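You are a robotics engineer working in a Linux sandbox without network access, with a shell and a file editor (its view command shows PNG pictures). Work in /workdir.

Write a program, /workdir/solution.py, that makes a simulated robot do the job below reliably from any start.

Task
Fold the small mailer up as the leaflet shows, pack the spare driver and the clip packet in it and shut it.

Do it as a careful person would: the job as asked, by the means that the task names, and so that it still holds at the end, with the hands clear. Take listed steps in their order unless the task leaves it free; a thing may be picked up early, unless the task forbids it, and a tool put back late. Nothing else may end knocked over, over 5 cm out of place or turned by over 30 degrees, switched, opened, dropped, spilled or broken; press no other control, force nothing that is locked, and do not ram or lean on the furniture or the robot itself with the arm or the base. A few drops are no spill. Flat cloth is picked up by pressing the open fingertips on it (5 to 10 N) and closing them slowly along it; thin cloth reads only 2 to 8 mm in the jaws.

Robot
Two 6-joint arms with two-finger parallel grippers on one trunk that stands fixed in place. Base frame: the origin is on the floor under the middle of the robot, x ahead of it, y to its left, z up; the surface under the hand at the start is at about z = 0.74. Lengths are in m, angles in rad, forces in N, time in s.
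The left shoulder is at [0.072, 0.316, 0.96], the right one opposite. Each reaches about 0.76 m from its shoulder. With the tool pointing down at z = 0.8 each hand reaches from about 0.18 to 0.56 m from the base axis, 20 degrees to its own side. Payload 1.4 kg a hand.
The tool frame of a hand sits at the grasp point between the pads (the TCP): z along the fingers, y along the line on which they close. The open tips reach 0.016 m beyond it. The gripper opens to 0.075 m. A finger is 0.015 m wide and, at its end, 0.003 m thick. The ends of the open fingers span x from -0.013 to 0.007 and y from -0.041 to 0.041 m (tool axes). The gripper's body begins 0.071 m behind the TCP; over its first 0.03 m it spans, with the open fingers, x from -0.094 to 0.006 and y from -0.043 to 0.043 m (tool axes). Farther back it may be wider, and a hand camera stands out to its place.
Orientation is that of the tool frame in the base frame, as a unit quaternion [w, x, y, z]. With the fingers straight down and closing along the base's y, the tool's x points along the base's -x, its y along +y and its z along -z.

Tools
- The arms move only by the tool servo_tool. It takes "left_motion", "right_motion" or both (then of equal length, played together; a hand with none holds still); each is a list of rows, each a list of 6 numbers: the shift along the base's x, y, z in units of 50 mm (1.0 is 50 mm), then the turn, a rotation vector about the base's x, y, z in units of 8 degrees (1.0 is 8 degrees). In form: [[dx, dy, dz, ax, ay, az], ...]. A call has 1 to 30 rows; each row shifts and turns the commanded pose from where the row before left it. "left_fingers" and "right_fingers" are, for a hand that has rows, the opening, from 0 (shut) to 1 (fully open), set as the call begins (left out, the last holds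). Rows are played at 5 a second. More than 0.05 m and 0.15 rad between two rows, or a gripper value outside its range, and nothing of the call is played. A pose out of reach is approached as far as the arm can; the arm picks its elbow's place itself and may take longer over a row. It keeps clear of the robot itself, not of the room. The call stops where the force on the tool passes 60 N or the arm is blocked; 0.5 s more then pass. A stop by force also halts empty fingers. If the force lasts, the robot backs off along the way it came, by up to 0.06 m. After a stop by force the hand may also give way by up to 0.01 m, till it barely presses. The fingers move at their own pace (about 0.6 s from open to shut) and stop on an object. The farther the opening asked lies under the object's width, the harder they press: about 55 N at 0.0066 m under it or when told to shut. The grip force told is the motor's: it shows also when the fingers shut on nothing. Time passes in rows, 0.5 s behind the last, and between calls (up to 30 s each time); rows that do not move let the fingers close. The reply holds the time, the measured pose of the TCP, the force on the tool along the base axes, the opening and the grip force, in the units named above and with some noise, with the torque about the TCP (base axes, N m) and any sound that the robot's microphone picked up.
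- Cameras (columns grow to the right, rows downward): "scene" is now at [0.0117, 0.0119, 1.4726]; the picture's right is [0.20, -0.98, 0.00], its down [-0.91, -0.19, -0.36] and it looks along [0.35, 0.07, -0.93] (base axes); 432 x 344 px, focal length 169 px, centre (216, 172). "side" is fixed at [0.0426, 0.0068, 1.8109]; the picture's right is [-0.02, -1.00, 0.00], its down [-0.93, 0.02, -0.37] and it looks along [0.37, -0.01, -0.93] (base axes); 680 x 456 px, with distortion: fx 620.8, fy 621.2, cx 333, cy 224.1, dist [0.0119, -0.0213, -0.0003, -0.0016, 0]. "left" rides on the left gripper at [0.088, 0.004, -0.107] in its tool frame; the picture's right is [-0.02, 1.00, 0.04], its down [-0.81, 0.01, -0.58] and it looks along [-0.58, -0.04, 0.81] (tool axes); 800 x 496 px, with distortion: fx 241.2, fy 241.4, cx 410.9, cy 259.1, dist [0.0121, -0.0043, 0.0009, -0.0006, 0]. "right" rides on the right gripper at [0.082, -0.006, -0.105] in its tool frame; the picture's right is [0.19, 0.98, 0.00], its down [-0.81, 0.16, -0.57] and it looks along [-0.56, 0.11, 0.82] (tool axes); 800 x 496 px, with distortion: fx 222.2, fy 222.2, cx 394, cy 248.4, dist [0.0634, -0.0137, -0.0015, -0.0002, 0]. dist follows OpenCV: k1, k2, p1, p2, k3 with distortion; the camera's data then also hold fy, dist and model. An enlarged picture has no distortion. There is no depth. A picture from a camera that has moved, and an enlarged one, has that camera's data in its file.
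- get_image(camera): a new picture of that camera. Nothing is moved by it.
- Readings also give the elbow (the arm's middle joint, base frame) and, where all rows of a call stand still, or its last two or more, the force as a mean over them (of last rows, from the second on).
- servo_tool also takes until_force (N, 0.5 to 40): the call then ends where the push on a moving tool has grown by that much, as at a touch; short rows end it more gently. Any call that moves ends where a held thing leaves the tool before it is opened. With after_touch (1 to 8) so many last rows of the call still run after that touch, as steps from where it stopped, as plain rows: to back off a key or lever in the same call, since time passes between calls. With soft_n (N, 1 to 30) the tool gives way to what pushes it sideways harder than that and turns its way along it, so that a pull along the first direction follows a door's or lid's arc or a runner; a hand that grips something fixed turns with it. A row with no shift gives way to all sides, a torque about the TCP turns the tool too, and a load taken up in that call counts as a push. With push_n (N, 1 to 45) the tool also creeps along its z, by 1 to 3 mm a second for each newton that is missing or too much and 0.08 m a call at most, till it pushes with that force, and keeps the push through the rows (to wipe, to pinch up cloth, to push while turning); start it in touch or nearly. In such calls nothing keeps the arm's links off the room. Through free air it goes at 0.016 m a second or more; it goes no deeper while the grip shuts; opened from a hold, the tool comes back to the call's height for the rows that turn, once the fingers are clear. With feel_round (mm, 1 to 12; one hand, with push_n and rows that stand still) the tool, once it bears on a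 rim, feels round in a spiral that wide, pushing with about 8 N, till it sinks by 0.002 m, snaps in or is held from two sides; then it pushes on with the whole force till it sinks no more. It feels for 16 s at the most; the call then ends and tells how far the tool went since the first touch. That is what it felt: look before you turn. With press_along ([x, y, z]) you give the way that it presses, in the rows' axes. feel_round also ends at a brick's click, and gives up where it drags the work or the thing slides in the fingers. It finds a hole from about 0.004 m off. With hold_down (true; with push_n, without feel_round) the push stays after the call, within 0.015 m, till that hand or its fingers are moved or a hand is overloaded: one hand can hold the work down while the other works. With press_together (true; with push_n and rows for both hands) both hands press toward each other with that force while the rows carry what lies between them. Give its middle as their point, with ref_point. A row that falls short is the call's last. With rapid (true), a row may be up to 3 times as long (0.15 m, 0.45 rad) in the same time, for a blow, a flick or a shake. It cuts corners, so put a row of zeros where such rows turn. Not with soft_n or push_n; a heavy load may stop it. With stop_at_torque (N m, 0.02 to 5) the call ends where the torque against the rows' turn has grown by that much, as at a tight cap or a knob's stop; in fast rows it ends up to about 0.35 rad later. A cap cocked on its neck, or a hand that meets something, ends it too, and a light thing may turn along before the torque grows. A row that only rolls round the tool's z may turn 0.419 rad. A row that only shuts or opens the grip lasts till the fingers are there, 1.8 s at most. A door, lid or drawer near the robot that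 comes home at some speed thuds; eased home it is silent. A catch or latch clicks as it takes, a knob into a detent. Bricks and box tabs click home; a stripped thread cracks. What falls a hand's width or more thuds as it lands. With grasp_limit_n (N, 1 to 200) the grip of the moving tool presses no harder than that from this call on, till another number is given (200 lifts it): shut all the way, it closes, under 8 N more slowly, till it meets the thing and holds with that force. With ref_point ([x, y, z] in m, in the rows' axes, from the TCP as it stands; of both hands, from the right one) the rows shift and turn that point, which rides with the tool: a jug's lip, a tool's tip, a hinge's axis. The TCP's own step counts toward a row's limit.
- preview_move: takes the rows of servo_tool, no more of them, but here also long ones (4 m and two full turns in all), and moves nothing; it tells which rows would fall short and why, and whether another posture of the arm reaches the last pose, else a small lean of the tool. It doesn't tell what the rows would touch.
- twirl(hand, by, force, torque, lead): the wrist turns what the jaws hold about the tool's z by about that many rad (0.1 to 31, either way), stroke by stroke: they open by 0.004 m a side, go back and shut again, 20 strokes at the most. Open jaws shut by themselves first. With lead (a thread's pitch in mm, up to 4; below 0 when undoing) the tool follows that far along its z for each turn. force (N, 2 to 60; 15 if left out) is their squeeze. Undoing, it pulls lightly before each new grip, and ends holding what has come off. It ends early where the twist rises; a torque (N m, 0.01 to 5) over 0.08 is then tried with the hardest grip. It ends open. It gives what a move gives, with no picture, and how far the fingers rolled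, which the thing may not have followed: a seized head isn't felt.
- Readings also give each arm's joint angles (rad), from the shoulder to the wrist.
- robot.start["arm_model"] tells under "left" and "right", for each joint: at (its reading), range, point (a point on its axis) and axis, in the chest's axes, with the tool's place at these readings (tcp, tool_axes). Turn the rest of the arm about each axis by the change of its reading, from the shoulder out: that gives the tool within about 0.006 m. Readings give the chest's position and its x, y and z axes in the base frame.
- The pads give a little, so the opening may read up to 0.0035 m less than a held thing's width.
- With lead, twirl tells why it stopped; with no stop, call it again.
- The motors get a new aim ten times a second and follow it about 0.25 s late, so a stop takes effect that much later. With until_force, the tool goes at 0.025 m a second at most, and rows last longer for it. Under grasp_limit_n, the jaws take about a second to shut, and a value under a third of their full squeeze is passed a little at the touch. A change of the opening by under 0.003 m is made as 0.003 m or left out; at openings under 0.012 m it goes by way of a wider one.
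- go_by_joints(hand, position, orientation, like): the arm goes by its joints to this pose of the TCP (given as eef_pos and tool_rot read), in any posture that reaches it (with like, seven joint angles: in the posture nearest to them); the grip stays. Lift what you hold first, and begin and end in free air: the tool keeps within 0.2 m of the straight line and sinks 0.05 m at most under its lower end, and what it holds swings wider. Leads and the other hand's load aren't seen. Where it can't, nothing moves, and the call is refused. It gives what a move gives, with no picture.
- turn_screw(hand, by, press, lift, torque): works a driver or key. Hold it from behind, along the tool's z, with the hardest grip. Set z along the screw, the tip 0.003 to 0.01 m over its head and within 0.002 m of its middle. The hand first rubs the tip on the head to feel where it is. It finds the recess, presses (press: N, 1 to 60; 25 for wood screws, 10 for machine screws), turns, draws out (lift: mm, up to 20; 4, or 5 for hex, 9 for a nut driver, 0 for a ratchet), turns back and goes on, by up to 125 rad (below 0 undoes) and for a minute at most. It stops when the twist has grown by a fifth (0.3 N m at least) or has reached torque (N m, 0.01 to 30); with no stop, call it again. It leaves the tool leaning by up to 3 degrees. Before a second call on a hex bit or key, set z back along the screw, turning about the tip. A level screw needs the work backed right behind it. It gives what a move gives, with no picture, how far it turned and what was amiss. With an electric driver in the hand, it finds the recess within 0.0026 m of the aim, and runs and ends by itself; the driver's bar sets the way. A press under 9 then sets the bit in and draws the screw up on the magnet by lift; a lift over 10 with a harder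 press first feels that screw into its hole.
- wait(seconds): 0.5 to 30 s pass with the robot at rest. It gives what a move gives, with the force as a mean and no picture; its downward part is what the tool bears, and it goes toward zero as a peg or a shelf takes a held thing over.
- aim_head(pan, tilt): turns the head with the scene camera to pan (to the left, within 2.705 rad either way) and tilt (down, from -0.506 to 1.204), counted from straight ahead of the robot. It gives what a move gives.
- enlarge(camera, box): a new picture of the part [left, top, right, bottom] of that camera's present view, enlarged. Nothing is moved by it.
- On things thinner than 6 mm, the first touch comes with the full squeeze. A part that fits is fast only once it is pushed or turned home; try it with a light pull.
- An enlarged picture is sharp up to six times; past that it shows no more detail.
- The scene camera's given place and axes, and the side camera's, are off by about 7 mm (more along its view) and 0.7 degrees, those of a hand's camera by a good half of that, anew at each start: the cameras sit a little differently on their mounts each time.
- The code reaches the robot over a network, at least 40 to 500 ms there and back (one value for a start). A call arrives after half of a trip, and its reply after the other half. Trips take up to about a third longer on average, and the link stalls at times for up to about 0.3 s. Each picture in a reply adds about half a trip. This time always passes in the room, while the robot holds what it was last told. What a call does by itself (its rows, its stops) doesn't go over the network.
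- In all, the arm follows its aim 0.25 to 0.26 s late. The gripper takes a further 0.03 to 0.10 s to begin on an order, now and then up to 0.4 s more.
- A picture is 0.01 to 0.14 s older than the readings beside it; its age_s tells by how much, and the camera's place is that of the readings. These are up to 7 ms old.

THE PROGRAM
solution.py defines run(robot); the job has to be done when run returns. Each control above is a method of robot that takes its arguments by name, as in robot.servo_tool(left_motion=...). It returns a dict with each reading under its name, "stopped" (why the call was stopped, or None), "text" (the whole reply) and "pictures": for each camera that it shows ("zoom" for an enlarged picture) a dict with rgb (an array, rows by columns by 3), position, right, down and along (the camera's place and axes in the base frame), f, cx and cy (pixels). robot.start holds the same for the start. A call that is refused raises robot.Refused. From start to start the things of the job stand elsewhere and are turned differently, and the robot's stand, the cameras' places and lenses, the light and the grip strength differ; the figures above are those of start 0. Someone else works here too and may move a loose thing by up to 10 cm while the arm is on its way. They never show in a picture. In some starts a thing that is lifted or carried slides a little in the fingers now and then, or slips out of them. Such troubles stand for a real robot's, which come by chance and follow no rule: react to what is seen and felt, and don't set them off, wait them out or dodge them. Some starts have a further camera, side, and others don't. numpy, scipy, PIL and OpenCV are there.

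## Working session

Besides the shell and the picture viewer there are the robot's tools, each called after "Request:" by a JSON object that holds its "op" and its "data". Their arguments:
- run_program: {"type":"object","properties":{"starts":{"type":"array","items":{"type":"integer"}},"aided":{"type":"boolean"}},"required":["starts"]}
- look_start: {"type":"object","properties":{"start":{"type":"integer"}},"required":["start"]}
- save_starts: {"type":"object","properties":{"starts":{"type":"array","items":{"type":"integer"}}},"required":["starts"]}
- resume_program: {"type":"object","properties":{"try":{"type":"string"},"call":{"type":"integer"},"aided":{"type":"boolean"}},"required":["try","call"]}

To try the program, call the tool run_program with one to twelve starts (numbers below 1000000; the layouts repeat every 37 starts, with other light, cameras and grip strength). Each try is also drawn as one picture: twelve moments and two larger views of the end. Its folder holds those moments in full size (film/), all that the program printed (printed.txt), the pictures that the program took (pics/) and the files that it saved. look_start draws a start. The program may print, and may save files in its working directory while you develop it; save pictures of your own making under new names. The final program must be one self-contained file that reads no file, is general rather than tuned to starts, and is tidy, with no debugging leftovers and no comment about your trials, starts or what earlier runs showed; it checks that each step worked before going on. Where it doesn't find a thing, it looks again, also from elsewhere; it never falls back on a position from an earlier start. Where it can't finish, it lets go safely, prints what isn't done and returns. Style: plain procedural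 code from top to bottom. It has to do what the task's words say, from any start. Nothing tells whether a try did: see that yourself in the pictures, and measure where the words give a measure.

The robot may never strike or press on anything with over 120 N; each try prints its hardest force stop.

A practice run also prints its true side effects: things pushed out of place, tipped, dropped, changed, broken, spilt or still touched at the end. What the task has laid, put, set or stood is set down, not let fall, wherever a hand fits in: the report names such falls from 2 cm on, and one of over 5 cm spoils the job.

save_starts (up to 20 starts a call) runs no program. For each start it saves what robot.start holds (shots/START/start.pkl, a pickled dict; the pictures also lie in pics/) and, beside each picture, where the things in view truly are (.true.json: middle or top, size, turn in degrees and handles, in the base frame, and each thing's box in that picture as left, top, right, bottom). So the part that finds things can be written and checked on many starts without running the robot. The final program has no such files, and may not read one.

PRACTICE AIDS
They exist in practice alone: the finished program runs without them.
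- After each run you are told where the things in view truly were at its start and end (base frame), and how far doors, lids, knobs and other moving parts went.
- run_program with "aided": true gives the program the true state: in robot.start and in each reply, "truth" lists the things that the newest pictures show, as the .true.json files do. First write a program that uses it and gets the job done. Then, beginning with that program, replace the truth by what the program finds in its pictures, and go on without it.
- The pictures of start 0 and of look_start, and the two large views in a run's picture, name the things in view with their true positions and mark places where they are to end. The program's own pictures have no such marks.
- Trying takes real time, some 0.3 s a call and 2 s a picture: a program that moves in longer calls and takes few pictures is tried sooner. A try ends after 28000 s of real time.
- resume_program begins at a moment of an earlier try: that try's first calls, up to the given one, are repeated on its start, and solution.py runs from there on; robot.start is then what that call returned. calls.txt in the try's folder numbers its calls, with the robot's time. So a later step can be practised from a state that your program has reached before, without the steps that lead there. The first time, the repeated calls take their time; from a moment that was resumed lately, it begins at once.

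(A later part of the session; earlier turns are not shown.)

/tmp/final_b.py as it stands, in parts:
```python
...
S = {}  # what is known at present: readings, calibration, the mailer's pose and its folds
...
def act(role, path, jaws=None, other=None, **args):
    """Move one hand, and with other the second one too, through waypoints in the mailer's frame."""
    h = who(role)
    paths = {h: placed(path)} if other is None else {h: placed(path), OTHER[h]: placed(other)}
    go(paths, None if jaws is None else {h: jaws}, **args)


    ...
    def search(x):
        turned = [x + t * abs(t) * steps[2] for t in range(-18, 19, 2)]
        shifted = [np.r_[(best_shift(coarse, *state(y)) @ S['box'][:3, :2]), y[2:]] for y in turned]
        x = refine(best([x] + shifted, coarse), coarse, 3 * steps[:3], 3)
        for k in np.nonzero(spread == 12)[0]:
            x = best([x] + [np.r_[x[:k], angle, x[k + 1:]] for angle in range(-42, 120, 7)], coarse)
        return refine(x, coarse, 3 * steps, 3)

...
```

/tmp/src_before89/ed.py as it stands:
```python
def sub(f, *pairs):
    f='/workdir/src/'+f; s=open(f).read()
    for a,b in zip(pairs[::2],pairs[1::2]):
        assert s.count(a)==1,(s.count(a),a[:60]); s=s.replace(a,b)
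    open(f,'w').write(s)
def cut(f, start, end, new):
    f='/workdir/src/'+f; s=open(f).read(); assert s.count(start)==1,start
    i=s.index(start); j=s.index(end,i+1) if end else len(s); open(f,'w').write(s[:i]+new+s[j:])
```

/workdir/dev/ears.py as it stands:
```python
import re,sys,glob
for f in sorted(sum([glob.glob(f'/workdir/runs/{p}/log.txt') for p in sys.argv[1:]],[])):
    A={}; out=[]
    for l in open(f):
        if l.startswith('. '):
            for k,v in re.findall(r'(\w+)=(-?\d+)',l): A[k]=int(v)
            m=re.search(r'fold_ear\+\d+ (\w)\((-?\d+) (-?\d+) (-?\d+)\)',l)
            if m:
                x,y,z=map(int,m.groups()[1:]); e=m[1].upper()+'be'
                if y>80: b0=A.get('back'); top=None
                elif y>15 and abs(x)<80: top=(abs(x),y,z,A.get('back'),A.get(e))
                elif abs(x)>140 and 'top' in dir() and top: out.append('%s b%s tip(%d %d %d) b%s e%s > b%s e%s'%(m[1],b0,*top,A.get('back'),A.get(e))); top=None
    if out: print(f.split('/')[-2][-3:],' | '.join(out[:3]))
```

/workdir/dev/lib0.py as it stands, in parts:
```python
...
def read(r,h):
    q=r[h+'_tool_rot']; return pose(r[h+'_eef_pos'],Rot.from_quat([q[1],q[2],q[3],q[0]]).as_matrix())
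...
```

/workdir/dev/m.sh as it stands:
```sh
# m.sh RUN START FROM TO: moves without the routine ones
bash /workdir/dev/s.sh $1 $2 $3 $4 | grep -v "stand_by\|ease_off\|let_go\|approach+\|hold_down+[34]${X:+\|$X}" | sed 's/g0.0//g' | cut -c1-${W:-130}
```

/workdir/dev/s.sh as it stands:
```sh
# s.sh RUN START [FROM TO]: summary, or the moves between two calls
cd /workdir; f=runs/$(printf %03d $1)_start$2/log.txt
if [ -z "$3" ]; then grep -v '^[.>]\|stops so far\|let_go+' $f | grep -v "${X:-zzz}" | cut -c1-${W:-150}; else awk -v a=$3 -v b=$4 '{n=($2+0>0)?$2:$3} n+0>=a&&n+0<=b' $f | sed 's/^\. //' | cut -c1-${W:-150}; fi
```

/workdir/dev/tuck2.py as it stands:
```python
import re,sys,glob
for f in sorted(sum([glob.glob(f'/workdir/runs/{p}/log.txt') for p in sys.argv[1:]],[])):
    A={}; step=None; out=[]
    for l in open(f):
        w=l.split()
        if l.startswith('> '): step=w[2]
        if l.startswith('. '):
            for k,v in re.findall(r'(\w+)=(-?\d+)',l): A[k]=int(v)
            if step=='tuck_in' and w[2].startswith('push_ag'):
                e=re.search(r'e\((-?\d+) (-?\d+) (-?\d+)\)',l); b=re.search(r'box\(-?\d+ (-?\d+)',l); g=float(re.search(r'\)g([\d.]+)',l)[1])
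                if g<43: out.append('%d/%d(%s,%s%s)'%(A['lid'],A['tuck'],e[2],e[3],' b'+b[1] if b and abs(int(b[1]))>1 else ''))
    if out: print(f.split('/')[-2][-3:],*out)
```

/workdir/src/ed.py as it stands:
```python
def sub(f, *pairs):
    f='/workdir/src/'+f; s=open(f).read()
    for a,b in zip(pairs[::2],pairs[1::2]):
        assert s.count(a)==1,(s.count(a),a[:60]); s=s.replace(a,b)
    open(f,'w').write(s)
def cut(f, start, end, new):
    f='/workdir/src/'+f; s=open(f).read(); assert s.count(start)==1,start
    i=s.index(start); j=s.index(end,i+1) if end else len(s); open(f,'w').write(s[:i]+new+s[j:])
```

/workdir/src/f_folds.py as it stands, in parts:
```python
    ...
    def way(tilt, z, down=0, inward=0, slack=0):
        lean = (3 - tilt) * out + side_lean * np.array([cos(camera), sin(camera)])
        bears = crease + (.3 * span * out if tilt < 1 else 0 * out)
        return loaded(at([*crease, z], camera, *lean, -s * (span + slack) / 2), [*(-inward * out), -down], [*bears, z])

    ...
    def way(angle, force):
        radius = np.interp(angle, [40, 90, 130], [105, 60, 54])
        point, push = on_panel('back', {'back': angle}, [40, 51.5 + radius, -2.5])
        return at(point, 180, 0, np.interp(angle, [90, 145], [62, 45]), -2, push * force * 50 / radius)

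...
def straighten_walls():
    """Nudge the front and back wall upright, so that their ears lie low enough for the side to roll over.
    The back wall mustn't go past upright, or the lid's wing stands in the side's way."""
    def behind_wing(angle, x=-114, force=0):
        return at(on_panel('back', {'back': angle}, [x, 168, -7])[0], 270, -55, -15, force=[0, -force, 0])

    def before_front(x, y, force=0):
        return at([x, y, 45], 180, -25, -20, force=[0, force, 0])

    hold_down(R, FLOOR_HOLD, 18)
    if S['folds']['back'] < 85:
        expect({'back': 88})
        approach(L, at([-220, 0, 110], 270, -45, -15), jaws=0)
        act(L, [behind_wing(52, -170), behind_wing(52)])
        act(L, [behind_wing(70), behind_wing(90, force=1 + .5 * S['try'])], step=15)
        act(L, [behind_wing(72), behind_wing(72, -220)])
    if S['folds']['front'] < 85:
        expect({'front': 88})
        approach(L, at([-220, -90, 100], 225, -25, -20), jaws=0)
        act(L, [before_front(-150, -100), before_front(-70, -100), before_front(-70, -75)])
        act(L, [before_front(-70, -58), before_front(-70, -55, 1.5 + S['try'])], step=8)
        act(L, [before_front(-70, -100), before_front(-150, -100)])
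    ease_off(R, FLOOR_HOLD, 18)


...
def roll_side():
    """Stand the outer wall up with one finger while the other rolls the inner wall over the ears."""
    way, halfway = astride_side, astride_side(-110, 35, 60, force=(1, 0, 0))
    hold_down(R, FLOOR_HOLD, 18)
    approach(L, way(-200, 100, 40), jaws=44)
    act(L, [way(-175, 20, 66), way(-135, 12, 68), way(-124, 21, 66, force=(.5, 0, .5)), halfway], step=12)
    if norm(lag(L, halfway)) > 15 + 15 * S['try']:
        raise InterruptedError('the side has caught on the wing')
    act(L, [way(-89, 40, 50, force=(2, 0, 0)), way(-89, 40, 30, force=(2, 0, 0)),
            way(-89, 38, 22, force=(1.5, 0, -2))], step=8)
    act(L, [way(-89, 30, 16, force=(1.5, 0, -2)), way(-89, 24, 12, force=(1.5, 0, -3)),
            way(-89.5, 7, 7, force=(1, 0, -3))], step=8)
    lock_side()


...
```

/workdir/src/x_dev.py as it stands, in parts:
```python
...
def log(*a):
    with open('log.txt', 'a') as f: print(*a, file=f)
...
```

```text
truly, parts that move: small mailer left inner wall turns from 90 (shut) to 0 (open) degrees: -0 at the start, -0 to 108.8 on the way, 97.6 at the end; small mailer left wall top turns from 90 (shut) to 0 (open) degrees: -0 at the start, -0 to 99 on the way, 81.6 at the end; small mailer left outer wall turns from 90 (shut) to 0 (open) degrees: -0 at the start, -0.1 to 90.4 on the way, 89.6 at the end; small mailer right lid wing turns from 90 (shut) to 0 (open) degrees: 0 at the start, -0.8 to 172 on the way, 89.6 at the end; small mailer left back ear turns from 90 (shut) to 0 (open) degrees: 0 at the start, -62.1 to 146 on the way, 89.5 at the end; small mailer tuck flap turns from 90 (shut) to 0 (open) degrees: -0 at the start, -0 to 114.3 on the way, 88.1 at the end; small mailer left front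 ear turns from 90 (shut) to 0 (open) degrees: -0 at the start, -56 to 152.2 on the way, 89.4 at the end; small mailer lid turns from 90 (shut) to 0 (open) degrees: -0 at the start, -6.9 to 91.5 on the way, 91.5 at the end

start 235: the program ran to its end; ended at 1174 s after 592 calls; force stops 0; side effects: none; picture: runs/107_start235/film.png
truly, at the start (base frame, m): small mailer middle [0.436, -0.203, 0.743], turned -32.0 degrees; spare driver middle [0.572, 0.225, 0.75], turned -55.0 degrees; small mailer inside top [0.438, -0.199, 0.745], turned -32.0 degrees; clip packet middle [0.344, -0.399, 0.75], turned 53.0 degrees; small mailer left front ear middle [0.303, -0.214, 0.743], turned to -0.0 degrees (shut 90.0, open 0.0); small mailer front wall middle [0.394, -0.271, 0.743], turned to 0.0 degrees (shut 90.0, open 0.0); small mailer left outer wall middle [0.336, -0.141, 0.743], turned to -0.0 degrees (shut 90.0, open 0.0); small mailer left wall top middle [0.309, -0.124, 0.743], turned to -0.0 degrees (shut 90.0, open 0.0); small mailer left inner wall middle [0.282, -0.108, 0.743], turned to -0.0 degrees (shut 90.0, open 0.0); small mailer right front ear middle [0.486, -0.326, 0.743], turned to -0.0 degrees (shut 90.0, open 0.0); small mailer left back ear middle [0.386, -0.079, 0.743], turned to 0.0 degrees (shut 90.0, open 0.0); small mailer back wall middle [0.479, -0.134, 0.743], turned to -0.0 degrees (shut 90.0, open 0.0); small mailer right outer wall middle [0.536, -0.264, 0.743], turned to -0.0 degrees (shut 90.0, open 0.0); small mailer right wall top middle [0.564, -0.281, 0.743], turned to -0.0 degrees (shut 90.0, open 0.0); small mailer right back ear middle [0.569, -0.192, 0.743], turned to 0.0 degrees (shut 90.0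, open 0.0); small mailer left lid wing middle [0.437, -0.015, 0.743], turned to 0.0 degrees (shut 90.0, open 0.0)
truly, at the end (base frame, m): small mailer middle [0.423, 0.005, 0.743], turned -90.0 degrees; spare driver middle [0.443, -0.001, 0.753], turned 89.0 degrees; small mailer inside top [0.427, 0.006, 0.745], turned -90.0 degrees; clip packet middle [0.438, 0.007, 0.771], turned 90.0 degrees; small mailer left wall top middle [0.423, 0.091, 0.802], turned to 81.1 degrees (shut 90.0, open 0.0); small mailer right wall top middle [0.423, -0.08, 0.802], turned to 87.1 degrees (shut 90.0, open 0.0); small mailer left front ear middle [0.394, 0.091, 0.771], turned to 89.4 degrees (shut 90.0, open 0.0); small mailer left outer wall middle [0.423, 0.094, 0.773], turned to 89.6 degrees (shut 90.0, open 0.0); small mailer right front ear middle [0.394, -0.08, 0.771], turned to 89.4 degrees (shut 90.0, open 0.0); small mailer right outer wall middle [0.423, -0.083, 0.773], turned to 89.5 degrees (shut 90.0, open 0.0); small mailer left inner wall middle [0.423, 0.087, 0.774], turned to 98.1 degrees (shut 90.0, open 0.0); small mailer left lid wing middle [0.424, 0.083, 0.778], turned to 89.1 degrees (shut 90.0, open 0.0); small mailer right inner wall middle [0.423, -0.076, 0.774], turned to 92.2 degrees (shut 90.0, open 0.0); small mailer right lid wing middle [0.424, -0.072, 0.778], turned to 89.6 degrees (shut 90.0, open 0.0); small mailer left back ear middle [0.451, 0.091, 0.77], turned to 89.5 degrees (shut 90.0, open 0.0); small mailer right back ear middle [0.452, -0.08, 0.77], turned to 89.5 degrees (shut 90.0, open 0.0)
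truly, parts that move: small mailer left front ear turns from 90 (shut) to 0 (open) degrees: -0 at the start, -55.5 to 152.8 on the way, 89.4 at the end; small mailer front wall turns from 90 (shut) to 0 (open) degrees: 0 at the start, 0 to 154 on the way, 89.2 at the end; small mailer left outer wall turns from 90 (shut) to 0 (open) degrees: -0 at the start, -0.2 to 90.4 on the way, 89.6 at the end; small mailer left wall top turns from 90 (shut) to 0 (open) degrees: -0 at the start, -0 to 99.1 on the way, 81.1 at the end; small mailer left inner wall turns from 90 (shut) to 0 (open) degrees: -0 at the start, -0 to 109.6 on the way, 98.1 at the end; small mailer right front ear turns from 90 (shut) to 0 (open) degrees: -0 at the start, -51.7 to 153.1 on the way, 89.4 at the end; small mailer left back ear turns from 90 (shut) to 0 (open) degrees: 0 at the start, -48.7 to 149 on the way, 89.5 at the end; small mailer back wall turns from 90 (shut) to 0 (open) degrees: -0 at the start, -0 to 153.5 on the way, 91.2 at the end

start 221: the program ran to its end; ended at 1237 s after 626 calls; force stops 0; side effects: none; picture: runs/107_start221/film.png
truly, at the start (base frame, m): small mailer middle [0.525, 0.038, 0.743], turned 127.0 degrees; spare driver middle [0.521, 0.315, 0.75], turned -170.0 degrees; small mailer inside top [0.521, 0.036, 0.745], turned 127.0 degrees; clip packet middle [0.635, -0.21, 0.75], turned 171.0 degrees; small mailer right back ear middle [0.397, 0.076, 0.743], turned to 0.0 degrees (shut 90.0, open 0.0); small mailer right inner wall middle [0.415, 0.183, 0.743], turned to 0.0 degrees (shut 90.0, open 0.0); small mailer right lid wing middle [0.338, 0.02, 0.743], turned to 0.0 degrees (shut 90.0, open 0.0); small mailer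 right wall top middle [0.434, 0.158, 0.743], turned to -0.0 degrees (shut 90.0, open 0.0); small mailer right outer wall middle [0.454, 0.132, 0.743], turned to -0.0 degrees (shut 90.0, open 0.0); small mailer back wall middle [0.46, -0.01, 0.743], turned to -0.0 degrees (shut 90.0, open 0.0); small mailer lid middle [0.398, -0.058, 0.743], turned to -0.0 degrees (shut 90.0, open 0.0); small mailer right front ear middle [0.523, 0.172, 0.743], turned to -0.0 degrees (shut 90.0, open 0.0); small mailer tuck flap middle [0.338, -0.103, 0.743], turned to -0.0 degrees (shut 90.0, open 0.0); small mailer front wall middle [0.589, 0.087, 0.743], turned to 0.0 degrees (shut 90.0, open 0.0); small mailer left lid wing middle [0.457, -0.136, 0.743], turned to 0.0 degrees (shut 90.0, open 0.0); small mailer left back ear middle [0.527, -0.095, 0.743], turned to 0.0 degrees (shut 90.0, open 0.0)
truly, at the end (base frame, m): small mailer middle [0.45, 0.007, 0.743], turned -93.0 degrees; spare driver middle [0.463, 0.003, 0.753], turned 85.0 degrees; small mailer inside top [0.454, 0.007, 0.745], turned -93.0 degrees; clip packet middle [0.462, 0.005, 0.77], turned -93.0 degrees; small mailer left wall top middle [0.455, 0.092, 0.802], turned to 88.6 degrees (shut 90.0, open 0.0); small mailer right wall top middle [0.445, -0.078, 0.802], turned to 88.5 degrees (shut 90.0, open 0.0); small mailer left front ear middle [0.426, 0.094, 0.771], turned to 89.4 degrees (shut 90.0, open 0.0); small mailer right front ear middle [0.416, -0.076, 0.771], turned to 89.4 degrees (shut 90.0, open 0.0); small mailer left outer wall middle [0.456, 0.096, 0.773], turned to 89.5 degrees (shut 90.0, open 0.0); small mailer right outer wall middle [0.445, -0.081, 0.773], turned to 89.5 degrees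 (shut 90.0, open 0.0); small mailer left inner wall middle [0.455, 0.089, 0.773], turned to 90.7 degrees (shut 90.0, open 0.0); small mailer right inner wall middle [0.446, -0.074, 0.774], turned to 90.8 degrees (shut 90.0, open 0.0); small mailer left lid wing middle [0.456, 0.085, 0.778], turned to 89.0 degrees (shut 90.0, open 0.0); small mailer right lid wing middle [0.447, -0.07, 0.778], turned to 89.6 degrees (shut 90.0, open 0.0); small mailer right back ear middle [0.474, -0.079, 0.771], turned to 89.5 degrees (shut 90.0, open 0.0); small mailer left back ear middle [0.484, 0.091, 0.771], turned to 89.5 degrees (shut 90.0, open 0.0)
truly, parts that move: small mailer right back ear turns from 90 (shut) to 0 (open) degrees: 0 at the start, -29.2 to 147.6 on the way, 89.5 at the end; small mailer right inner wall turns from 90 (shut) to 0 (open) degrees: 0 at the start, -0.5 to 111.8 on the way, 90.8 at the end; small mailer right lid wing turns from 90 (shut) to 0 (open) degrees: 0 at the start, -0.5 to 172 on the way, 89.6 at the end; small mailer right wall top turns from 90 (shut) to 0 (open) degrees: -0 at the start, -0 to 98.9 on the way, 88.5 at the end; small mailer right outer wall turns from 90 (shut) to 0 (open) degrees: -0 at the start, -1.1 to 90.4 on the way, 89.5 at the end; small mailer back wall turns from 90 (shut) to 0 (open) degrees: -0 at the start, -0 to 149.3 on the way, 91.2 at the end; small mailer lid turns from 90 (shut) to 0 (open) degrees: -0 at the start, -1.6 to 91.5 on the way, 91.5 at the end; small mailer right front ear turns from 90 (shut) to 0 (open) degrees: -0 at the start, -55.6 to 154.7 on the way, 89.4 at the end

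start 108: the program ran to its end; ended at 1353 s after 609 calls; force stops 0; side effects: none; picture: runs/107_start108/film.png
truly, at the start (base frame, m): small mailer middle [0.457, -0.079, 0.737], turned 38.0 degrees; spare driver middle [0.515, 0.268, 0.744], turned -76.0 degrees; small mailer inside top [0.454, -0.075, 0.738], turned 38.0 degrees; clip packet middle [0.361, -0.307, 0.743], turned -32.0 degrees; small mailer tuck flap middle [0.313, 0.107, 0.737], turned to -0.0 degrees (shut 90.0, open 0.0); small mailer left wall top middle [0.338, -0.17, 0.737], turned to -0.0 degrees (shut 90.0, open 0.0); small mailer left outer wall middle [0.364, -0.151, 0.737], turned to -0.0 degrees (shut 90.0, open 0.0); small mailer lid middle [0.359, 0.048, 0.737], turned to -0.0 degrees (shut 90.0, open 0.0); small mailer left inner wall middle [0.313, -0.19, 0.737], turned to -0.0 degrees (shut 90.0, open 0.0); small mailer left front ear middle [0.42, -0.207, 0.737], turned to -0.0 degrees (shut 90.0, open 0.0); small mailer left back ear middle [0.323, -0.082, 0.737], turned to 0.0 degrees (shut 90.0, open 0.0); small mailer left lid wing middle [0.281, -0.012, 0.737], turned to 0.0 degrees (shut 90.0, open 0.0); small mailer right lid wing middle [0.436, 0.108, 0.737], turned to 0.0 degrees (shut 90.0, open 0.0); small mailer back wall middle [0.407, -0.015, 0.737], turned to -0.0 degrees (shut 90.0, open 0.0); small mailer front wall middle [0.506, -0.142, 0.737], turned to 0.0 degrees (shut 90.0, open 0.0); small mailer right back ear middle [0.493, 0.05, 0.737], turned to 0.0 degrees (shut 90.0, open 0.0)
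truly, at the end (base frame, m): small mailer middle [0.417, 0.002, 0.737], turned -90.0 degrees; spare driver middle [0.43, 0.0, 0.747], turned 89.0 degrees; clip packet middle [0.432, 0.005, 0.764], turned -90.0 degrees; small mailer right wall top middle [0.417, -0.083, 0.795], turned to 86.4 degrees (shut 90.0, open 0.0); small mailer left wall top middle [0.418, 0.087, 0.795], turned to 85.6 degrees (shut 90.0, open 0.0); small mailer right front ear middle [0.388, -0.083, 0.765], turned to 89.4 degrees (shut 90.0, open 0.0); small mailer right outer wall middle [0.417, -0.086, 0.766], turned to 89.5 degrees (shut 90.0, open 0.0); small mailer left front ear middle [0.388, 0.087, 0.765], turned to 89.4 degrees (shut 90.0, open 0.0); small mailer left outer wall middle [0.418, 0.091, 0.766], turned to 89.5 degrees (shut 90.0, open 0.0); small mailer right inner wall middle [0.417, -0.079, 0.767], turned to 92.8 degrees (shut 90.0, open 0.0); small mailer right lid wing middle [0.418, -0.072, 0.772], turned to 96.8 degrees (shut 90.0, open 0.0); small mailer left inner wall middle [0.418, 0.084, 0.767], turned to 93.7 degrees (shut 90.0, open 0.0); small mailer left lid wing middle [0.419, 0.079, 0.772], turned to 89.0 degrees (shut 90.0, open 0.0); small mailer left back ear middle [0.446, 0.087, 0.764], turned to 89.5 degrees (shut 90.0, open 0.0); small mailer lid middle [0.418, 0.002, 0.793], turned to 91.5 degrees (shut 90.0, open 0.0); small mailer front wall middle [0.366, 0.002, 0.766], turned to 89.3 degrees (shut 90.0, open 0.0)
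truly, parts that move: small mailer tuck flap turns from 90 (shut) to 0 (open) degrees: -0 at the start, -0 to 118.3 on the way, 88.1 at the end; small mailer left wall top turns from 90 (shut) to 0 (open) degrees: -0 at the start, -0 to 98.9 on the way, 85.6 at the end; small mailer left outer wall turns from 90 (shut) to 0 (open) degrees: -0 at the start, -0.1 to 90.4 on the way, 89.5 at the end; small mailer lid turns from 90 (shut) to 0 (open) degrees: -0 at the start, -1.8 to 91.5 on the way, 91.5 at the end; small mailer left inner wall turns from 90 (shut) to 0 (open) degrees: -0 at the start, -0 to 108.3 on the way, 93.7 at the end; small mailer left front ear turns from 90 (shut) to 0 (open) degrees: -0 at the start, -54.9 to 152.6 on the way, 89.4 at the end; small mailer left back ear turns from 90 (shut) to 0 (open) degrees: 0 at the start, -30.1 to 148.5 on the way, 89.5 at the end; small mailer left lid wing turns from 90 (shut) to 0 (open) degrees: 0 at the start, 0 to 172 on the way, 89 at the end

start 3: the program ran to its end; ended at 1391 s after 602 calls; force stops 0; side effects: none; picture: runs/107_start3/film.png
truly, at the start (base frame, m): small mailer middle [0.515, -0.053, 0.74], turned 86.0 degrees; spare driver middle [0.337, -0.386, 0.747], turned -141.0 degrees; small mailer inside top [0.511, -0.052, 0.741], turned 86.0 degrees; clip packet middle [0.39, 0.242, 0.746], turned -104.0 degrees; small mailer left lid wing middle [0.349, -0.139, 0.74], turned to 0.0 degrees (shut 90.0, open 0.0); small mailer right lid wing middle [0.363, 0.057, 0.74], turned to 0.0 degrees (shut 90.0, open 0.0); small mailer tuck flap middle [0.281, -0.036, 0.74], turned to -0.0 degrees (shut 90.0, open 0.0); small mailer left back ear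 middle [0.428, -0.154, 0.74], turned to 0.0 degrees (shut 90.0, open 0.0); small mailer lid middle [0.356, -0.041, 0.74], turned to -0.0 degrees (shut 90.0, open 0.0); small mailer left wall top middle [0.504, -0.202, 0.74], turned to -0.0 degrees (shut 90.0, open 0.0); small mailer left inner wall middle [0.502, -0.234, 0.74], turned to -0.0 degrees (shut 90.0, open 0.0); small mailer left outer wall middle [0.507, -0.17, 0.74], turned to -0.0 degrees (shut 90.0, open 0.0); small mailer right back ear middle [0.444, 0.06, 0.74], turned to 0.0 degrees (shut 90.0, open 0.0); small mailer back wall middle [0.435, -0.047, 0.74], turned to -0.0 degrees (shut 90.0, open 0.0); small mailer left front ear middle [0.586, -0.166, 0.74], turned to -0.0 degrees (shut 90.0, open 0.0); small mailer right outer wall middle [0.524, 0.065, 0.74], turned to -0.0 degrees (shut 90.0, open 0.0)
truly, at the end (base frame, m): small mailer middle [0.417, -0.001, 0.74], turned -90.0 degrees; spare driver middle [0.434, 0.002, 0.75], turned -88.0 degrees; clip packet middle [0.433, -0.005, 0.766], turned 91.0 degrees; small mailer right wall top middle [0.417, -0.086, 0.798], turned to 87.5 degrees (shut 90.0, open 0.0); small mailer left wall top middle [0.417, 0.084, 0.798], turned to 92.2 degrees (shut 90.0, open 0.0); small mailer right front ear middle [0.387, -0.086, 0.768], turned to 89.4 degrees (shut 90.0, open 0.0); small mailer right outer wall middle [0.417, -0.09, 0.769], turned to 89.5 degrees (shut 90.0, open 0.0); small mailer left front ear middle [0.388, 0.084, 0.768], turned to 89.4 degrees (shut 90.0, open 0.0); small mailer left outer wall middle [0.417, 0.087, 0.769], turned to 89.5 degrees (shut 90.0, open 0.0); small mailer right inner wall middle [0.417, -0.083, 0.77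], turned to 91.8 degrees (shut 90.0, open 0.0); small mailer left inner wall middle [0.417, 0.08, 0.769], turned to 87.1 degrees (shut 90.0, open 0.0); small mailer left lid wing middle [0.419, 0.076, 0.774], turned to 88.9 degrees (shut 90.0, open 0.0); small mailer right lid wing middle [0.418, -0.073, 0.775], turned to 103.3 degrees (shut 90.0, open 0.0); small mailer right back ear middle [0.445, -0.086, 0.767], turned to 89.5 degrees (shut 90.0, open 0.0); small mailer left back ear middle [0.446, 0.084, 0.767], turned to 89.5 degrees (shut 90.0, open 0.0); small mailer lid middle [0.417, -0.001, 0.795], turned to 91.5 degrees (shut 90.0, open 0.0)
truly, parts that move: small mailer left lid wing turns from 90 (shut) to 0 (open) degrees: 0 at the start, 0 to 172 on the way, 88.9 at the end; small mailer right lid wing turns from 90 (shut) to 0 (open) degrees: 0 at the start, -0.4 to 172 on the way, 103.3 at the end; small mailer tuck flap turns from 90 (shut) to 0 (open) degrees: -0 at the start, -0 to 114.7 on the way, 88 at the end; small mailer left back ear turns from 90 (shut) to 0 (open) degrees: 0 at the start, -21.8 to 149 on the way, 89.5 at the end; small mailer lid turns from 90 (shut) to 0 (open) degrees: -0 at the start, -1.1 to 91.5 on the way, 91.5 at the end; small mailer left wall top turns from 90 (shut) to 0 (open) degrees: -0 at the start, -0 to 98.7 on the way, 92.2 at the end; small mailer left inner wall turns from 90 (shut) to 0 (open) degrees: -0 at the start, -0.3 to 111.5 on the way, 87.1 at the end; small mailer left outer wall turns from 90 (shut) to 0 (open) degrees: -0 at the start, -0.1 to 90.5 on the way, 89.5 at the end

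start 9: the program ran to its end; ended at 1240 s after 614 calls; force stops 0; side effects: none; picture: runs/107_start9/film.png
truly, at the start (base frame, m): small mailer middle [0.406, -0.111, 0.748], turned -132.0 degrees; spare driver middle [0.494, 0.174, 0.756], turned 178.0 degrees; small mailer inside top [0.409, -0.114, 0.75], turned -132.0 degrees; clip packet middle [0.29, -0.359, 0.755], turned 121.0 degrees; small mailer right back ear middle [0.393, -0.244, 0.748], turned to 0.0 degrees (shut 90.0, open 0.0); small mailer right wall top middle [0.306, -0.223, 0.748], turned to -0.0 degrees (shut 90.0, open 0.0); small mailer right inner wall middle [0.285, -0.246, 0.748], turned to -0.0 degrees (shut 90.0, open 0.0); small mailer right outer wall middle [0.328, -0.199, 0.748], turned to -0.0 degrees (shut 90.0, open 0.0); small mailer right lid wing middle [0.46, -0.291, 0.748], turned to 0.0 degrees (shut 90.0, open 0.0); small mailer right front ear middle [0.275, -0.139, 0.748], turned to -0.0 degrees (shut 90.0, open 0.0); small mailer back wall middle [0.466, -0.165, 0.748], turned to -0.0 degrees (shut 90.0, open 0.0); small mailer lid middle [0.525, -0.217, 0.748], turned to -0.0 degrees (shut 90.0, open 0.0); small mailer front wall middle [0.346, -0.058, 0.748], turned to 0.0 degrees (shut 90.0, open 0.0); small mailer tuck flap middle [0.581, -0.268, 0.748], turned to -0.0 degrees (shut 90.0, open 0.0); small mailer left back ear middle [0.536, -0.084, 0.748], turned to 0.0 degrees (shut 90.0, open 0.0); small mailer left lid wing middle [0.59, -0.145, 0.748], turned to 0.0 degrees (shut 90.0, open 0.0)
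truly, at the end (base frame, m): small mailer middle [0.422, -0.002, 0.748], turned -93.0 degrees; spare driver middle [0.436, -0.006, 0.759], turned -94.0 degrees; small mailer inside top [0.426, -0.003, 0.75], turned -93.0 degrees; clip packet middle [0.436, 0.002, 0.775], turned -93.0 degrees; small mailer right wall top middle [0.417, -0.087, 0.807], turned to 84.4 degrees (shut 90.0, open 0.0); small mailer left wall top middle [0.427, 0.083, 0.807], turned to 82.1 degrees (shut 90.0, open 0.0); small mailer left front ear middle [0.398, 0.084, 0.776], turned to 89.4 degrees (shut 90.0, open 0.0); small mailer right front ear middle [0.388, -0.086, 0.776], turned to 89.4 degrees (shut 90.0, open 0.0); small mailer right outer wall middle [0.417, -0.091, 0.778], turned to 89.5 degrees (shut 90.0, open 0.0); small mailer left outer wall middle [0.427, 0.086, 0.778], turned to 89.6 degrees (shut 90.0, open 0.0); small mailer right inner wall middle [0.417, -0.084, 0.779], turned to 94.8 degrees (shut 90.0, open 0.0); small mailer right lid wing middle [0.419, -0.08, 0.783], turned to 89.0 degrees (shut 90.0, open 0.0); small mailer left inner wall middle [0.427, 0.079, 0.779], turned to 97.1 degrees (shut 90.0, open 0.0); small mailer left lid wing middle [0.427, 0.075, 0.783], turned to 89.0 degrees (shut 90.0, open 0.0); small mailer right back ear middle [0.445, -0.089, 0.776], turned to 89.5 degrees (shut 90.0, open 0.0); small mailer left back ear middle [0.455, 0.081, 0.776], turned to 89.5 degrees (shut 90.0, open 0.0)
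truly, parts that move: small mailer right back ear turns from 90 (shut) to 0 (open) degrees: 0 at the start, -71.6 to 150 on the way, 89.5 at the end; small mailer right wall top turns from 90 (shut) to 0 (open) degrees: -0 at the start, -0 to 98.4 on the way, 84.4 at the end; small mailer right inner wall turns from 90 (shut) to 0 (open) degrees: -0 at the start, -0 to 111.1 on the way, 94.8 at the end; small mailer right outer wall turns from 90 (shut) to 0 (open) degrees: -0 at the start, -0.1 to 90.4 on the way, 89.5 at the end; small mailer right lid wing turns from 90 (shut) to 0 (open) degrees: 0 at the start, -0.9 to 172 on the way, 89 at the end; small mailer right front ear turns from 90 (shut) to 0 (open) degrees: -0 at the start, -55.9 to 148.9 on the way, 89.4 at the end; small mailer back wall turns from 90 (shut) to 0 (open) degrees: -0 at the start, -0 to 160.2 on the way, 91.2 at the end; small mailer lid turns from 90 (shut) to 0 (open) degrees: -0 at the start, -4.5 to 91.4 on the way, 91.4 at the end
```

```bash
cd /workdir; bash dev/b.sh 107 327 329 321 228 210 212 235 221 108 3 9 | cut -c1-700; python3 dev/tuck2.py '107_*'; python3 dev/ears.py '107_*'
```

```text
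[327] 3 strokes; e268,-0.07|AGAIN(181 start_front_wall moved(-0 1 3) back=79 Lbe=-34/-10)|581 tuck_in moved(-4 -9 -1) lid=92 tuck=88 Rwing=90 # end 581 t=1428 real 1640 cpu 126
[329] 3 strokes; e270,-0.14|CUT 356 roll_side the side has caught on the wing|367 roll_side moved(-41 4 4) Router=39 views 2|AGAIN(carry_mailer)|AGAIN(376 carry_mailer )|616 tuck_in moved(2 -7 -1) lid=92 tuck=88 Lwing=90 # end 616 t=1392 real 1621 cpu 136
[321] 2 strokes; e382,-0.23|CUT 447 <lambda> the jaws are empty|624 tuck_in lid=92 tuck=88 Rwing=88/101 # end 624 t=1368 real 1555 cpu 127
[228] 5 strokes; e262,0.15|AGAIN(520 fold_tuck moved(-3 -11 2) tuck=25)|641 tuck_in moved(-4 -10 -4) lid=92 tuck=88 Lwing=90/103 # end 641 t=1421 real 1649 cpu 128
[210] 2 strokes; e382,-0.23|CUT 447 <lambda> the jaws are empty|621 tuck_in moved(-0 -6 -1) lid=92 tuck=88 Lwing=90 Rwing=90/94 # end 621 t=1362 real 1549 cpu 121
[212] 3 strokes; e282,0.10|CUT 382 roll_side the side has caught on the wing|393 roll_side moved(-38 4 4) Router=39 Rtop=48/52 views 2|AGAIN(carry_mailer)|AGAIN(402 carry_mailer moved(-5 1 0))|642 tuck_in moved(0 -7 -2) lid=92 tuck=88 Lwing=90 # end 642 t=1339 real 1535 cpu 132
[235] 3 strokes; e258,0.26|592 tuck_in lid=92 tuck=88 Lwing=90 # end 592 t=1174 real 1374 cpu 121
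[221] 4 strokes; e370,-0.05|626 tuck_in moved(-3 -9 -4) lid=92 tuck=88 Lwing=90 # end 626 t=1237 real 1407 cpu 124
[108] 3 strokes; e260,0.04|609 tuck_in moved(-1 -6 -0) lid=92 tuck=88 Lwing=92/89 Rwing=89/97 # end 609 t=1352 real 1514 cpu 122
[3] 4 strokes; e222,0.15|602 tuck_in moved(-4 -8 -2) lid=92 tuck=88 Lwing=90 Rwing=90/103 # end 602 t=1391 real 1574 cpu 118
[9] 3 strokes; e210,0.16|CUT 356 roll_side the side has caught on the wing|367 roll_side moved(-38 1 2) Router=37 views 2|AGAIN(carry_mailer)|AGAIN(376 carry_mailer )|614 tuck_in moved(-1 -7 -1) lid=92 tuck=88 # end 614 t=1240 real 1424 cpu 131
108 37/118(4,3 b-2) 46/117(-2,-1) 49/117(-0,0) 53/117(1,1) 56/117(2,2) 59/117(4,6) 61/117(6,11) 66/112(3,5) 72/107(-0,-2)
210 39/114(1,1 b-2) 43/119(-0,2 b-2) 47/119(1,3 b-2) 50/119(1,5 b-2) 54/119(3,6 b-2) 56/119(5,10 b-2) 58/121(8,14) 62/118(4,10) 70/113(1,2)
212 36/112(5,3) 46/114(-1,1) 50/114(0,2) 53/114(1,3) 57/114(2,4) 60/114(4,6) 65/108(4,7 b2) 70/104(1,2 b2)
221 41/111(2,2) 50/109(-6,-4) 53/109(-4,-2) 57/109(-2,-1) 60/109(-2,-0) 62/107(1,4) 65/107(3,8 b2) 70/104(1,3 b2) 78/100(-4,-7)
228 34/115(4,-0 b2) 48/115(-1,-2 b2) 52/115(-0,-1 b2) 55/115(1,1 b2) 59/115(2,1 b2) 61/115(4,5 b2) 64/115(5,9 b2) 69/110(3,3 b2) 79/99(-4,-7)
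235 36/114(5,3) 45/120(1,2) 50/120(0,1) 54/120(2,2) 58/120(2,3) 61/120(4,6) 64/118(6,10) 69/114(3,4) 74/110(0,-2)
rt3 38/112(3,3) 45/112(-2,3) 48/112(-1,5) 52/110(-0,5) 56/110(1,5 b2) 56/110(4,10 b2) 63/105(3,11 b3) 72/103(-2,-0)
321 37/112(1,2) 44/112(1,4 b2) 47/112(2,6 b2) 51/112(3,7 b2) 55/112(3,7 b2) 58/110(5,11 b3) 62/108(5,13 b3) 71/103(0,2 b2) 78/100(-3,-6)
327 36/111(3,3) 47/113(-2,-1) 50/113(-1,1) 54/113(1,1) 58/113(1,2 b2) 62/111(2,4 b2) 64/111(4,9 b2) 70/104(1,2)
329 38/115(3,0) 45/119(-0,0) 49/119(2,1) 52/119(3,3) 56/119(4,4) 56/119(6,8) 63/112(6,11 b3) 70/106(3,2 b3)
rt9 37/114(2,2 b-2) 43/117(0,2) 48/117(1,3) 52/115(1,2) 59/114(-0,-0) 62/114(2,3) 65/111(3,6) 72/105(-1,-2)
108 l b81 tip(57 40 24) b69 e148 > b69 e87 | r b69 tip(56 40 22) b70 e155 > b70 e91
210 l b81 tip(65 37 18) b81 e148 > b81 e87 | r b81 tip(59 36 19) b74 e147 > b74 e86
212 l b80 tip(63 36 17) b79 e146 > b79 e85 | r b79 tip(60 37 18) b73 e149 > b73 e87
221 l b81 tip(58 37 21) b72 e148 > b72 e86 | r b72 tip(59 37 21) b72 e148 > b72 e86
228 l b78 tip(59 36 21) b73 e148 > b73 e86 | r b73 tip(58 37 19) b70 e151 > b70 e88
235 l b76 tip(60 37 20) b75 e149 > b75 e87 | r b75 tip(59 37 18) b73 e150 > b73 e87
rt3 l b79 tip(58 38 22) b70 e149 > b70 e87 | r b70 tip(57 35 22) b72 e147 > b72 e86
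321 l b81 tip(57 38 19) b72 e152 > b72 e89 | r b72 tip(61 40 20) b72 e150 > b72 e88
327 l b76 tip(60 39 21) b70 e150 > b70 e88 | r b70 tip(59 38 20) b70 e149 > b70 e87
329 l b82 tip(64 39 19) b80 e153 > b80 e90 | r b80 tip(60 38 17) b74 e150 > b74 e88
rt9 l b82 tip(63 39 18) b79 e154 > b79 e90 | r b79 tip(61 38 18) b74 e150 > b74 e88
```

```bash
cd /workdir; W=170 bash dev/s.sh 107 329 338 367 | grep -v "ease_off\|stand_by"; W=170 bash dev/s.sh 107 212 376 384;  W=170 bash dev/s.sh 107 9 350 358
```

```text
338 approach+3 l(-90 -36 93)e(-1 0 2)F(-2 -2 1)g0.0
339 hold_down+3 l(-40 -3 9)e(-2 -1 2)F(-2 -2 1)g0.0
340 hold_down+5 l(-36 1 5)e(-2 1 3)F(-1 -1 4)g0.0
341 hold_down+8 l(-37 2 6)e(-3 1 4)F(-0 0 19)g0.0
342 approach+3 r(222 -1 110)e(2 -1 -0)F(-2 -4 0)g0.0
343 straighten_walls+13 r(114 127 87)e(-0 -2 -0)F(0 -1 0)g0.0
344 straighten_walls+14 r(116 53 114)e(2 -5 -3)F(1 3 1)g0.0 Rwing=3 back=93
345 straighten_walls+15 r(219 94 109)e(-1 -0 0)F(-2 -4 1)g0.0
= 350 straighten_walls moved(0 -0 -0) back=94
> 350 roll_side flip 
351 approach+3 l(-92 -33 94)e(-3 3 3)F(-0 1 1)g0.0
352 hold_down+3 l(-41 -3 10)e(-2 -1 2)F(-2 -2 2)g0.0
353 hold_down+5 l(-37 1 5)e(-4 0 3)F(-1 -1 5)g0.0
354 hold_down+8 l(-38 3 6)e(-5 2 4)F(-1 -1 22)g0.0
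355 approach+3 r(169 -1 133)e(3 3 4)F(1 2 0)g44.1
356 roll_side+5 r(122 31 72)e(34 35 -1)F(14 0 2)g43.5 box(-8 6 4 0) Router=37 Rtop=54 Rinner=10
! CUT 356 roll_side the side has caught on the wing
357 let_go+9 l(-58 -3 22)e(-6 -1 2)F(-1 -1 1)g6.1 box(-38 4 4 0) Rinner=16
358 let_go+9 r(114 -9 66)e(1 -1 -1)F(0 0 -0)g67.9 box(-40 4 4 0) Router=39 Rtop=52
359 let_go+9 l(-95 -30 89)e(-1 2 1)F(1 1 -1)g6.1 box(-40 4 4 0)
360 let_go+9 r(175 -48 100)e(1 0 0)F(-1 1 -1)g67.9 box(-40 4 4 0) Rtop=48
361 let_go+9 l(-89 -18 264)e(-2 -0 -1)F(-1 -0 -1)g6.1 box(-40 4 4 0)
362 let_go+9 r(177 -30 226)e(1 -1 -3)F(-1 0 -1)g67.9 box(-40 4 4 0)
363 let_go+9 l(-293 29 293)e(-1 -2 -0)F(0 -2 -1)g6.1 box(-40 4 4 0)
364 let_go+9 r(178 -38 275)e(1 -1 1)F(-0 -1 -1)g67.9 box(-40 4 4 0)
= 367 roll_side moved(-41 4 4) Router=39 views 2
> 367 carry_mailer flip 1
= 376 straighten_walls moved(0 0 0) front=89 back=93 Lfe=93/89 Rtop=46/52 Rinner=12/7
> 376 roll_side flip 
377 approach+3 l(-90 -35 96)e(-1 1 5)F(-1 -0 1)g0.0
378 hold_down+3 l(-41 -4 10)e(-2 -2 3)F(-3 -1 1)g0.0
379 hold_down+5 l(-35 1 5)e(-2 -1 3)F(-1 -1 4)g0.0
380 hold_down+8 l(-35 3 7)e(-2 2 5)F(-1 -2 20)g0.0
381 approach+3 r(168 -3 131)e(2 1 3)F(0 3 -0)g43.9
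382 roll_side+5 r(118 26 70)e(30 30 -3)F(11 1 -2)g43.6 box(-12 4 4 0) Rwing=4 Router=39 Rtop=58 Rinner=2
! CUT 382 roll_side the side has caught on the wing
383 let_go+9 l(-55 -1 23)e(-2 2 2)F(-1 -1 0)g5.9 box(-35 3 4 0) Rwing=1 back=91 Router=43 Rinner=10
384 let_go+9 r(111 -11 65)e(0 -2 -2)F(0 1 -2)g69.0 box(-38 3 4 0)
= 350 straighten_walls moved(1 -0 0) back=93
> 350 roll_side flip 
351 approach+3 l(-89 -35 92)e(-0 1 1)F(-0 -2 1)g0.0
352 hold_down+3 l(-40 -4 8)e(-2 -2 0)F(-1 -2 2)g0.0
353 hold_down+5 l(-35 2 4)e(-1 0 2)F(-2 -2 5)g0.0
354 hold_down+8 l(-32 2 4)e(1 1 2)F(1 0 17)g0.0
355 approach+3 r(168 -2 131)e(2 2 2)F(0 -1 2)g43.8
356 roll_side+5 r(117 27 73)e(29 31 0)F(10 0 1)g43.5 box(-12 3 4 0) Rtop=51 Rinner=12 Router=38
! CUT 356 roll_side the side has caught on the wing
357 let_go+9 l(-54 -2 21)e(-3 3 3)F(-1 -1 1)g6.1 box(-35 1 3 0) Rinner=18 Router=41
358 let_go+9 r(113 -7 66)e(1 1 -0)F(0 -0 0)g68.7 box(-37 1 3 0)
```

```bash
cd /workdir; cat > dev/nudge.py <<'E'
import re,glob,sys
for f in sorted(sum([glob.glob(f'/workdir/runs/{p}/log.txt') for p in sys.argv[1:]],[])):
    A={}; out=[]; mx=0
    g=lambda: 'b%s l%s w%s'%tuple(A.get(k,0) for k in('back','lid','Rwing'))
    for l in open(f):
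        w=l.split()
        if l.startswith('# stage 8'): break
        if l.startswith('. '):
            for k,v in re.findall(r'(\w+)=(-?\d+)',l): A[k]=int(v)
            mx=max(mx,A.get('back',0)); m=re.search(r'straighten_walls\S* r\((\d+) (\d+) (\d+)\)',l)
            if m and int(m[1])<130 and int(m[2])<90: out.append('y'+m[2]+' '+g())
            if w[2]=='roll_side+5': out.append(re.search(r'e\([^)]*\)',l)[0]+g())
        if l.startswith('= ') and w[2]=='straighten_walls': out.append('seen '+' '.join(re.findall(r'back=\S+',l)))
    print(f.split('/')[-2][-3:],mx,*out)
E
python3 dev/nudge.py '107_*'
```

```text
108 147 y56 b92 l1 w0 seen back=90 e(1 2 2)b89 l1 w0
210 153 y54 b92 l1 w5 seen back=92 e(-1 -0 3)b92 l1 w1
212 150 y55 b93 l1 w2 seen back=93 e(30 30 -3)b93 l1 w4 e(1 -1 1)b91 l1 w1
221 145 y54 b92 l1 w4 seen back=89 e(2 0 0)b89 l1 w1
228 148 y55 b93 l1 w2 seen back=90 e(-0 1 3)b90 l1 w2
235 150 y55 b93 l-1 w2 seen back=93 e(-0 1 1)b91 l-1 w2
rt3 144 y53 b93 l1 w3 seen back=87 e(-1 -1 2)b87 l1 w1
321 147 y57 b93 l1 w3 seen back=91 e(-1 1 -1)b91 l1 w1
327 145 y54 b93 l1 w2 seen back=88 e(-0 -0 0)b88 l1 w2
329 154 y53 b93 l-1 w3 seen back=94 e(34 35 -1)b93 l-1 w3 e(-1 -1 3)b91 l-1 w3
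rt9 151 y56 b93 l-1 w2 seen back=93 e(29 31 0)b93 l0 w2 e(0 3 1)b91 l0 w2
```

```bash
cd /workdir; python3 - <<'E'
exec(open('/workdir/src/ed.py').read())
sub('f_folds.py',"[x, 168, -7]","[x, 168, -10]","behind_wing(90, force=1 + .5 * S['try'])","behind_wing(88.5, force=.4 + .4 * S['try'])",
'''        raise InterruptedError('the side has caught on the wing')''','''        act(L, [way(-124, 21, 66), way(-135, 12, 68)], step=12)
        raise InterruptedError('the side has caught on the wing')''')
E
W=170 bash dev/m.sh 107 228 500 521 | sed 's/sweep_flap+6//'; W=150 bash dev/m.sh 107 327 160 182 | grep -v "pry+[0-9] "; for s in 321 210; do W=150 bash dev/m.sh 107 $s 440 448; done
```

```text
501 grip_lid+4 r(152 57 173)e(2 0 -1)F(-0 -4 1)g40.0
502 grip_lid+5 r(53 54 107)e(1 1 2)F(1 -2 1)g40.0
503 grip_lid+6 r(53 54 106)e(1 1 1)F(0 1 -0)g2.2 lid=-1
504 grip_lid+8 r(50 54 107)e(-2 2 2)F(-0 2 1)g2.2 box(-4 2 -0 0) lid=1
506 fold_tuck+10 l(-22 58 238)e(-2 -2 -0)F(-1 -4 0) box(-4 2 -0 0)
507 fold_tuck+11 l(-21 61 203)e(-1 1 9)F(-1 1 2) box(-4 2 0 0) tuck=14
508  l(-23 37 187)e(-3 -4 -4)F(1 2 2) r(-21 39 192)e(-1 -2 1)F(-1 -5 -2)g2.2 box(-2 -1 1 0) tuck=38
509  l(-24 35 184)e(-4 7 -0)F(-0 5 2) r(-21 24 185)e(-1 -4 1)F(1 -3 -2)g2.2 box(-3 -2 1 0) tuck=36
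510  l(-24 36 180)e(-4 16 7)F(1 6 3) r(-21 13 174)e(-1 -7 1)F(-0 -4 -3)g2.2 box(-3 -5 2 0)
511  l(-27 39 172)e(-7 21 4)F(-1 4 6) r(-22 6 170)e(-2 -12 2)F(1 -1 -5)g2.2 box(-4 -11 3 0)
512  l(-32 41 165)e(-12 25 6)F(-1 3 7) r(-22 1 164)e(-2 -15 5)F(1 -1 -6)g2.2 box(-4 -14 3 1) tuck=38
513  l(-37 47 157)e(-17 29 9)F(-1 0 6) r(-24 -2 156)e(-4 -20 9)F(0 -5 -4)g2.2 box(-3 -17 4 2) tuck=46
515 fold_tuck+14 l(-21 37 193)e(-1 -0 3)F(0 1 -0) r(-21 26 200)e(-1 -12 10)F(-0 -1 0)g2.2 box(-3 -14 2 2) tuck=26
516 fold_tuck+15 l(-142 -1 228)e(-2 -1 -2)F(0 2 0) box(-3 -13 2 2) tuck=25
517 release_lid+1 r(49 47 108)e(-3 -4 3)F(-0 -2 0)g40.0 box(-3 -11 2 0)
518 release_lid+2 r(158 50 174)e(-1 -2 -5)F(-0 -0 -2)g40.0 box(-3 -11 2 0)
= 520 fold_tuck moved(-3 -11 2) tuck=25
> 520 fold_tuck  1
160 push_against+3 r(-37 107 70)e(3 1 -4)F(-1 -0 -1)g6.0 box(0 -2 -1 0) Rbe=-25 back=88 Lbe=-10
164 fold_back_wall+15 r(-15 200 117)e(5 0 -3)F(3 -0 0)g6.0
= 166 fold_back_wall moved(1 -1 -0) back=88 Lbe=-34/-10 Rbe=-10
> 166 start_front_wall flip 
168 pry+11 l(-39 -63 13)e(1 3 3)F(-1 0 2)g74.9
169 pry+12 l(-38 -65 2)e(2 0 1)F(2 0 6)g74.9
170 pry+13 l(-37 -67 2)e(3 -1 1)F(0 -0 4)g62.9 box(-0 -2 0 0)
171 pry+14 l(-37 -68 -2)e(3 -2 -3)F(-3 2 33)g62.9 box(0 -2 0 0)
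172 pry+15 l(-36 -66 -2)e(4 -0 -3)F(-1 -4 33)g60.8 box(0 -2 0 0)
173 pry+17 l(-36 -47 -2)e(4 0 -3)F(-0 -5 33)g60.6 box(-0 -2 0 0) front=7
174 pry+17 l(-35 -44 -2)e(5 3 -3)F(-1 -4 33)g59.8 front=15
175 pry+17 l(-34 -34 -5)e(6 13 -6)F(0 -2 31)g39.0 box(-0 3 2 0) front=4
176 pry+17 l(-37 -20 -11)e(3 27 -12)F(-3 2 30) box(-0 -0 3 0) back=78
178 pry+19 l(-36 -54 6)e(4 -7 5)F(0 -2 18)g73.3 box(-0 -0 2 0)
179 pry+20 l(-38 -47 78)e(2 0 -2)F(-6 4 -0)g74.1 box(-0 0 3 0)
= 181 start_front_wall moved(-0 1 3) back=79 Lbe=-34/-10
> 181 start_front_wall flip 1
- item 440 spare driver left (344 556 180) err(10 -4 -1 0)
441 take+9 l(-566 -136 29)e(0 -1 5)F(-1 0 1)g75.0
442 take+11 l(-567 -134 -2)e(-0 -0 5)F(-1 -0 3)g75.0
443 close_jaws+4 l(-565 -135 0)e(2 -1 0)F(-1 1 -1)g54.0
444 close_jaws+4 l(-567 -136 2)e(-1 -1 2)F(1 -2 0)g30.0
445 close_jaws+4 l(-566 -134 2)e(0 -0 2)F(-0 0 0)g0.5
446 close_jaws+4 l(-567 -135 2)e(-0 -1 2)F(-0 0 0)
447 take+16 l(-565 -135 22)e(1 -1 -2)F(1 -1 -1)
! CUT 447 <lambda> the jaws are empty
440 take+9 l(-554 -168 26)e(-4 1 2)F(-0 1 -1)g74.6
441 take+11 l(-550 -166 -2)e(-4 2 2)F(-1 1 4)g74.6
442 close_jaws+4 l(-546 -169 -0)e(0 -0 -1)F(-0 -0 -1)g53.6
443 close_jaws+4 l(-547 -169 0)e(-1 0 -0)F(0 -1 -0)g34.2
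444 close_jaws+4 l(-547 -169 0)e(-1 0 -0)F(1 -1 0)g34.2
! TEXT 445 take+16 stopped in row 3 (left hand): the held thing left the tool; the commanded pose is now the measured one
! TEXT 446 take+16 stopped in row 1 (left hand): the held thing left the tool; the commanded pose is now the measured one
447 take+16 l(-545 -168 24)e(1 1 -2)F(-2 2 -2)
! CUT 447 <lambda> the jaws are empty
```

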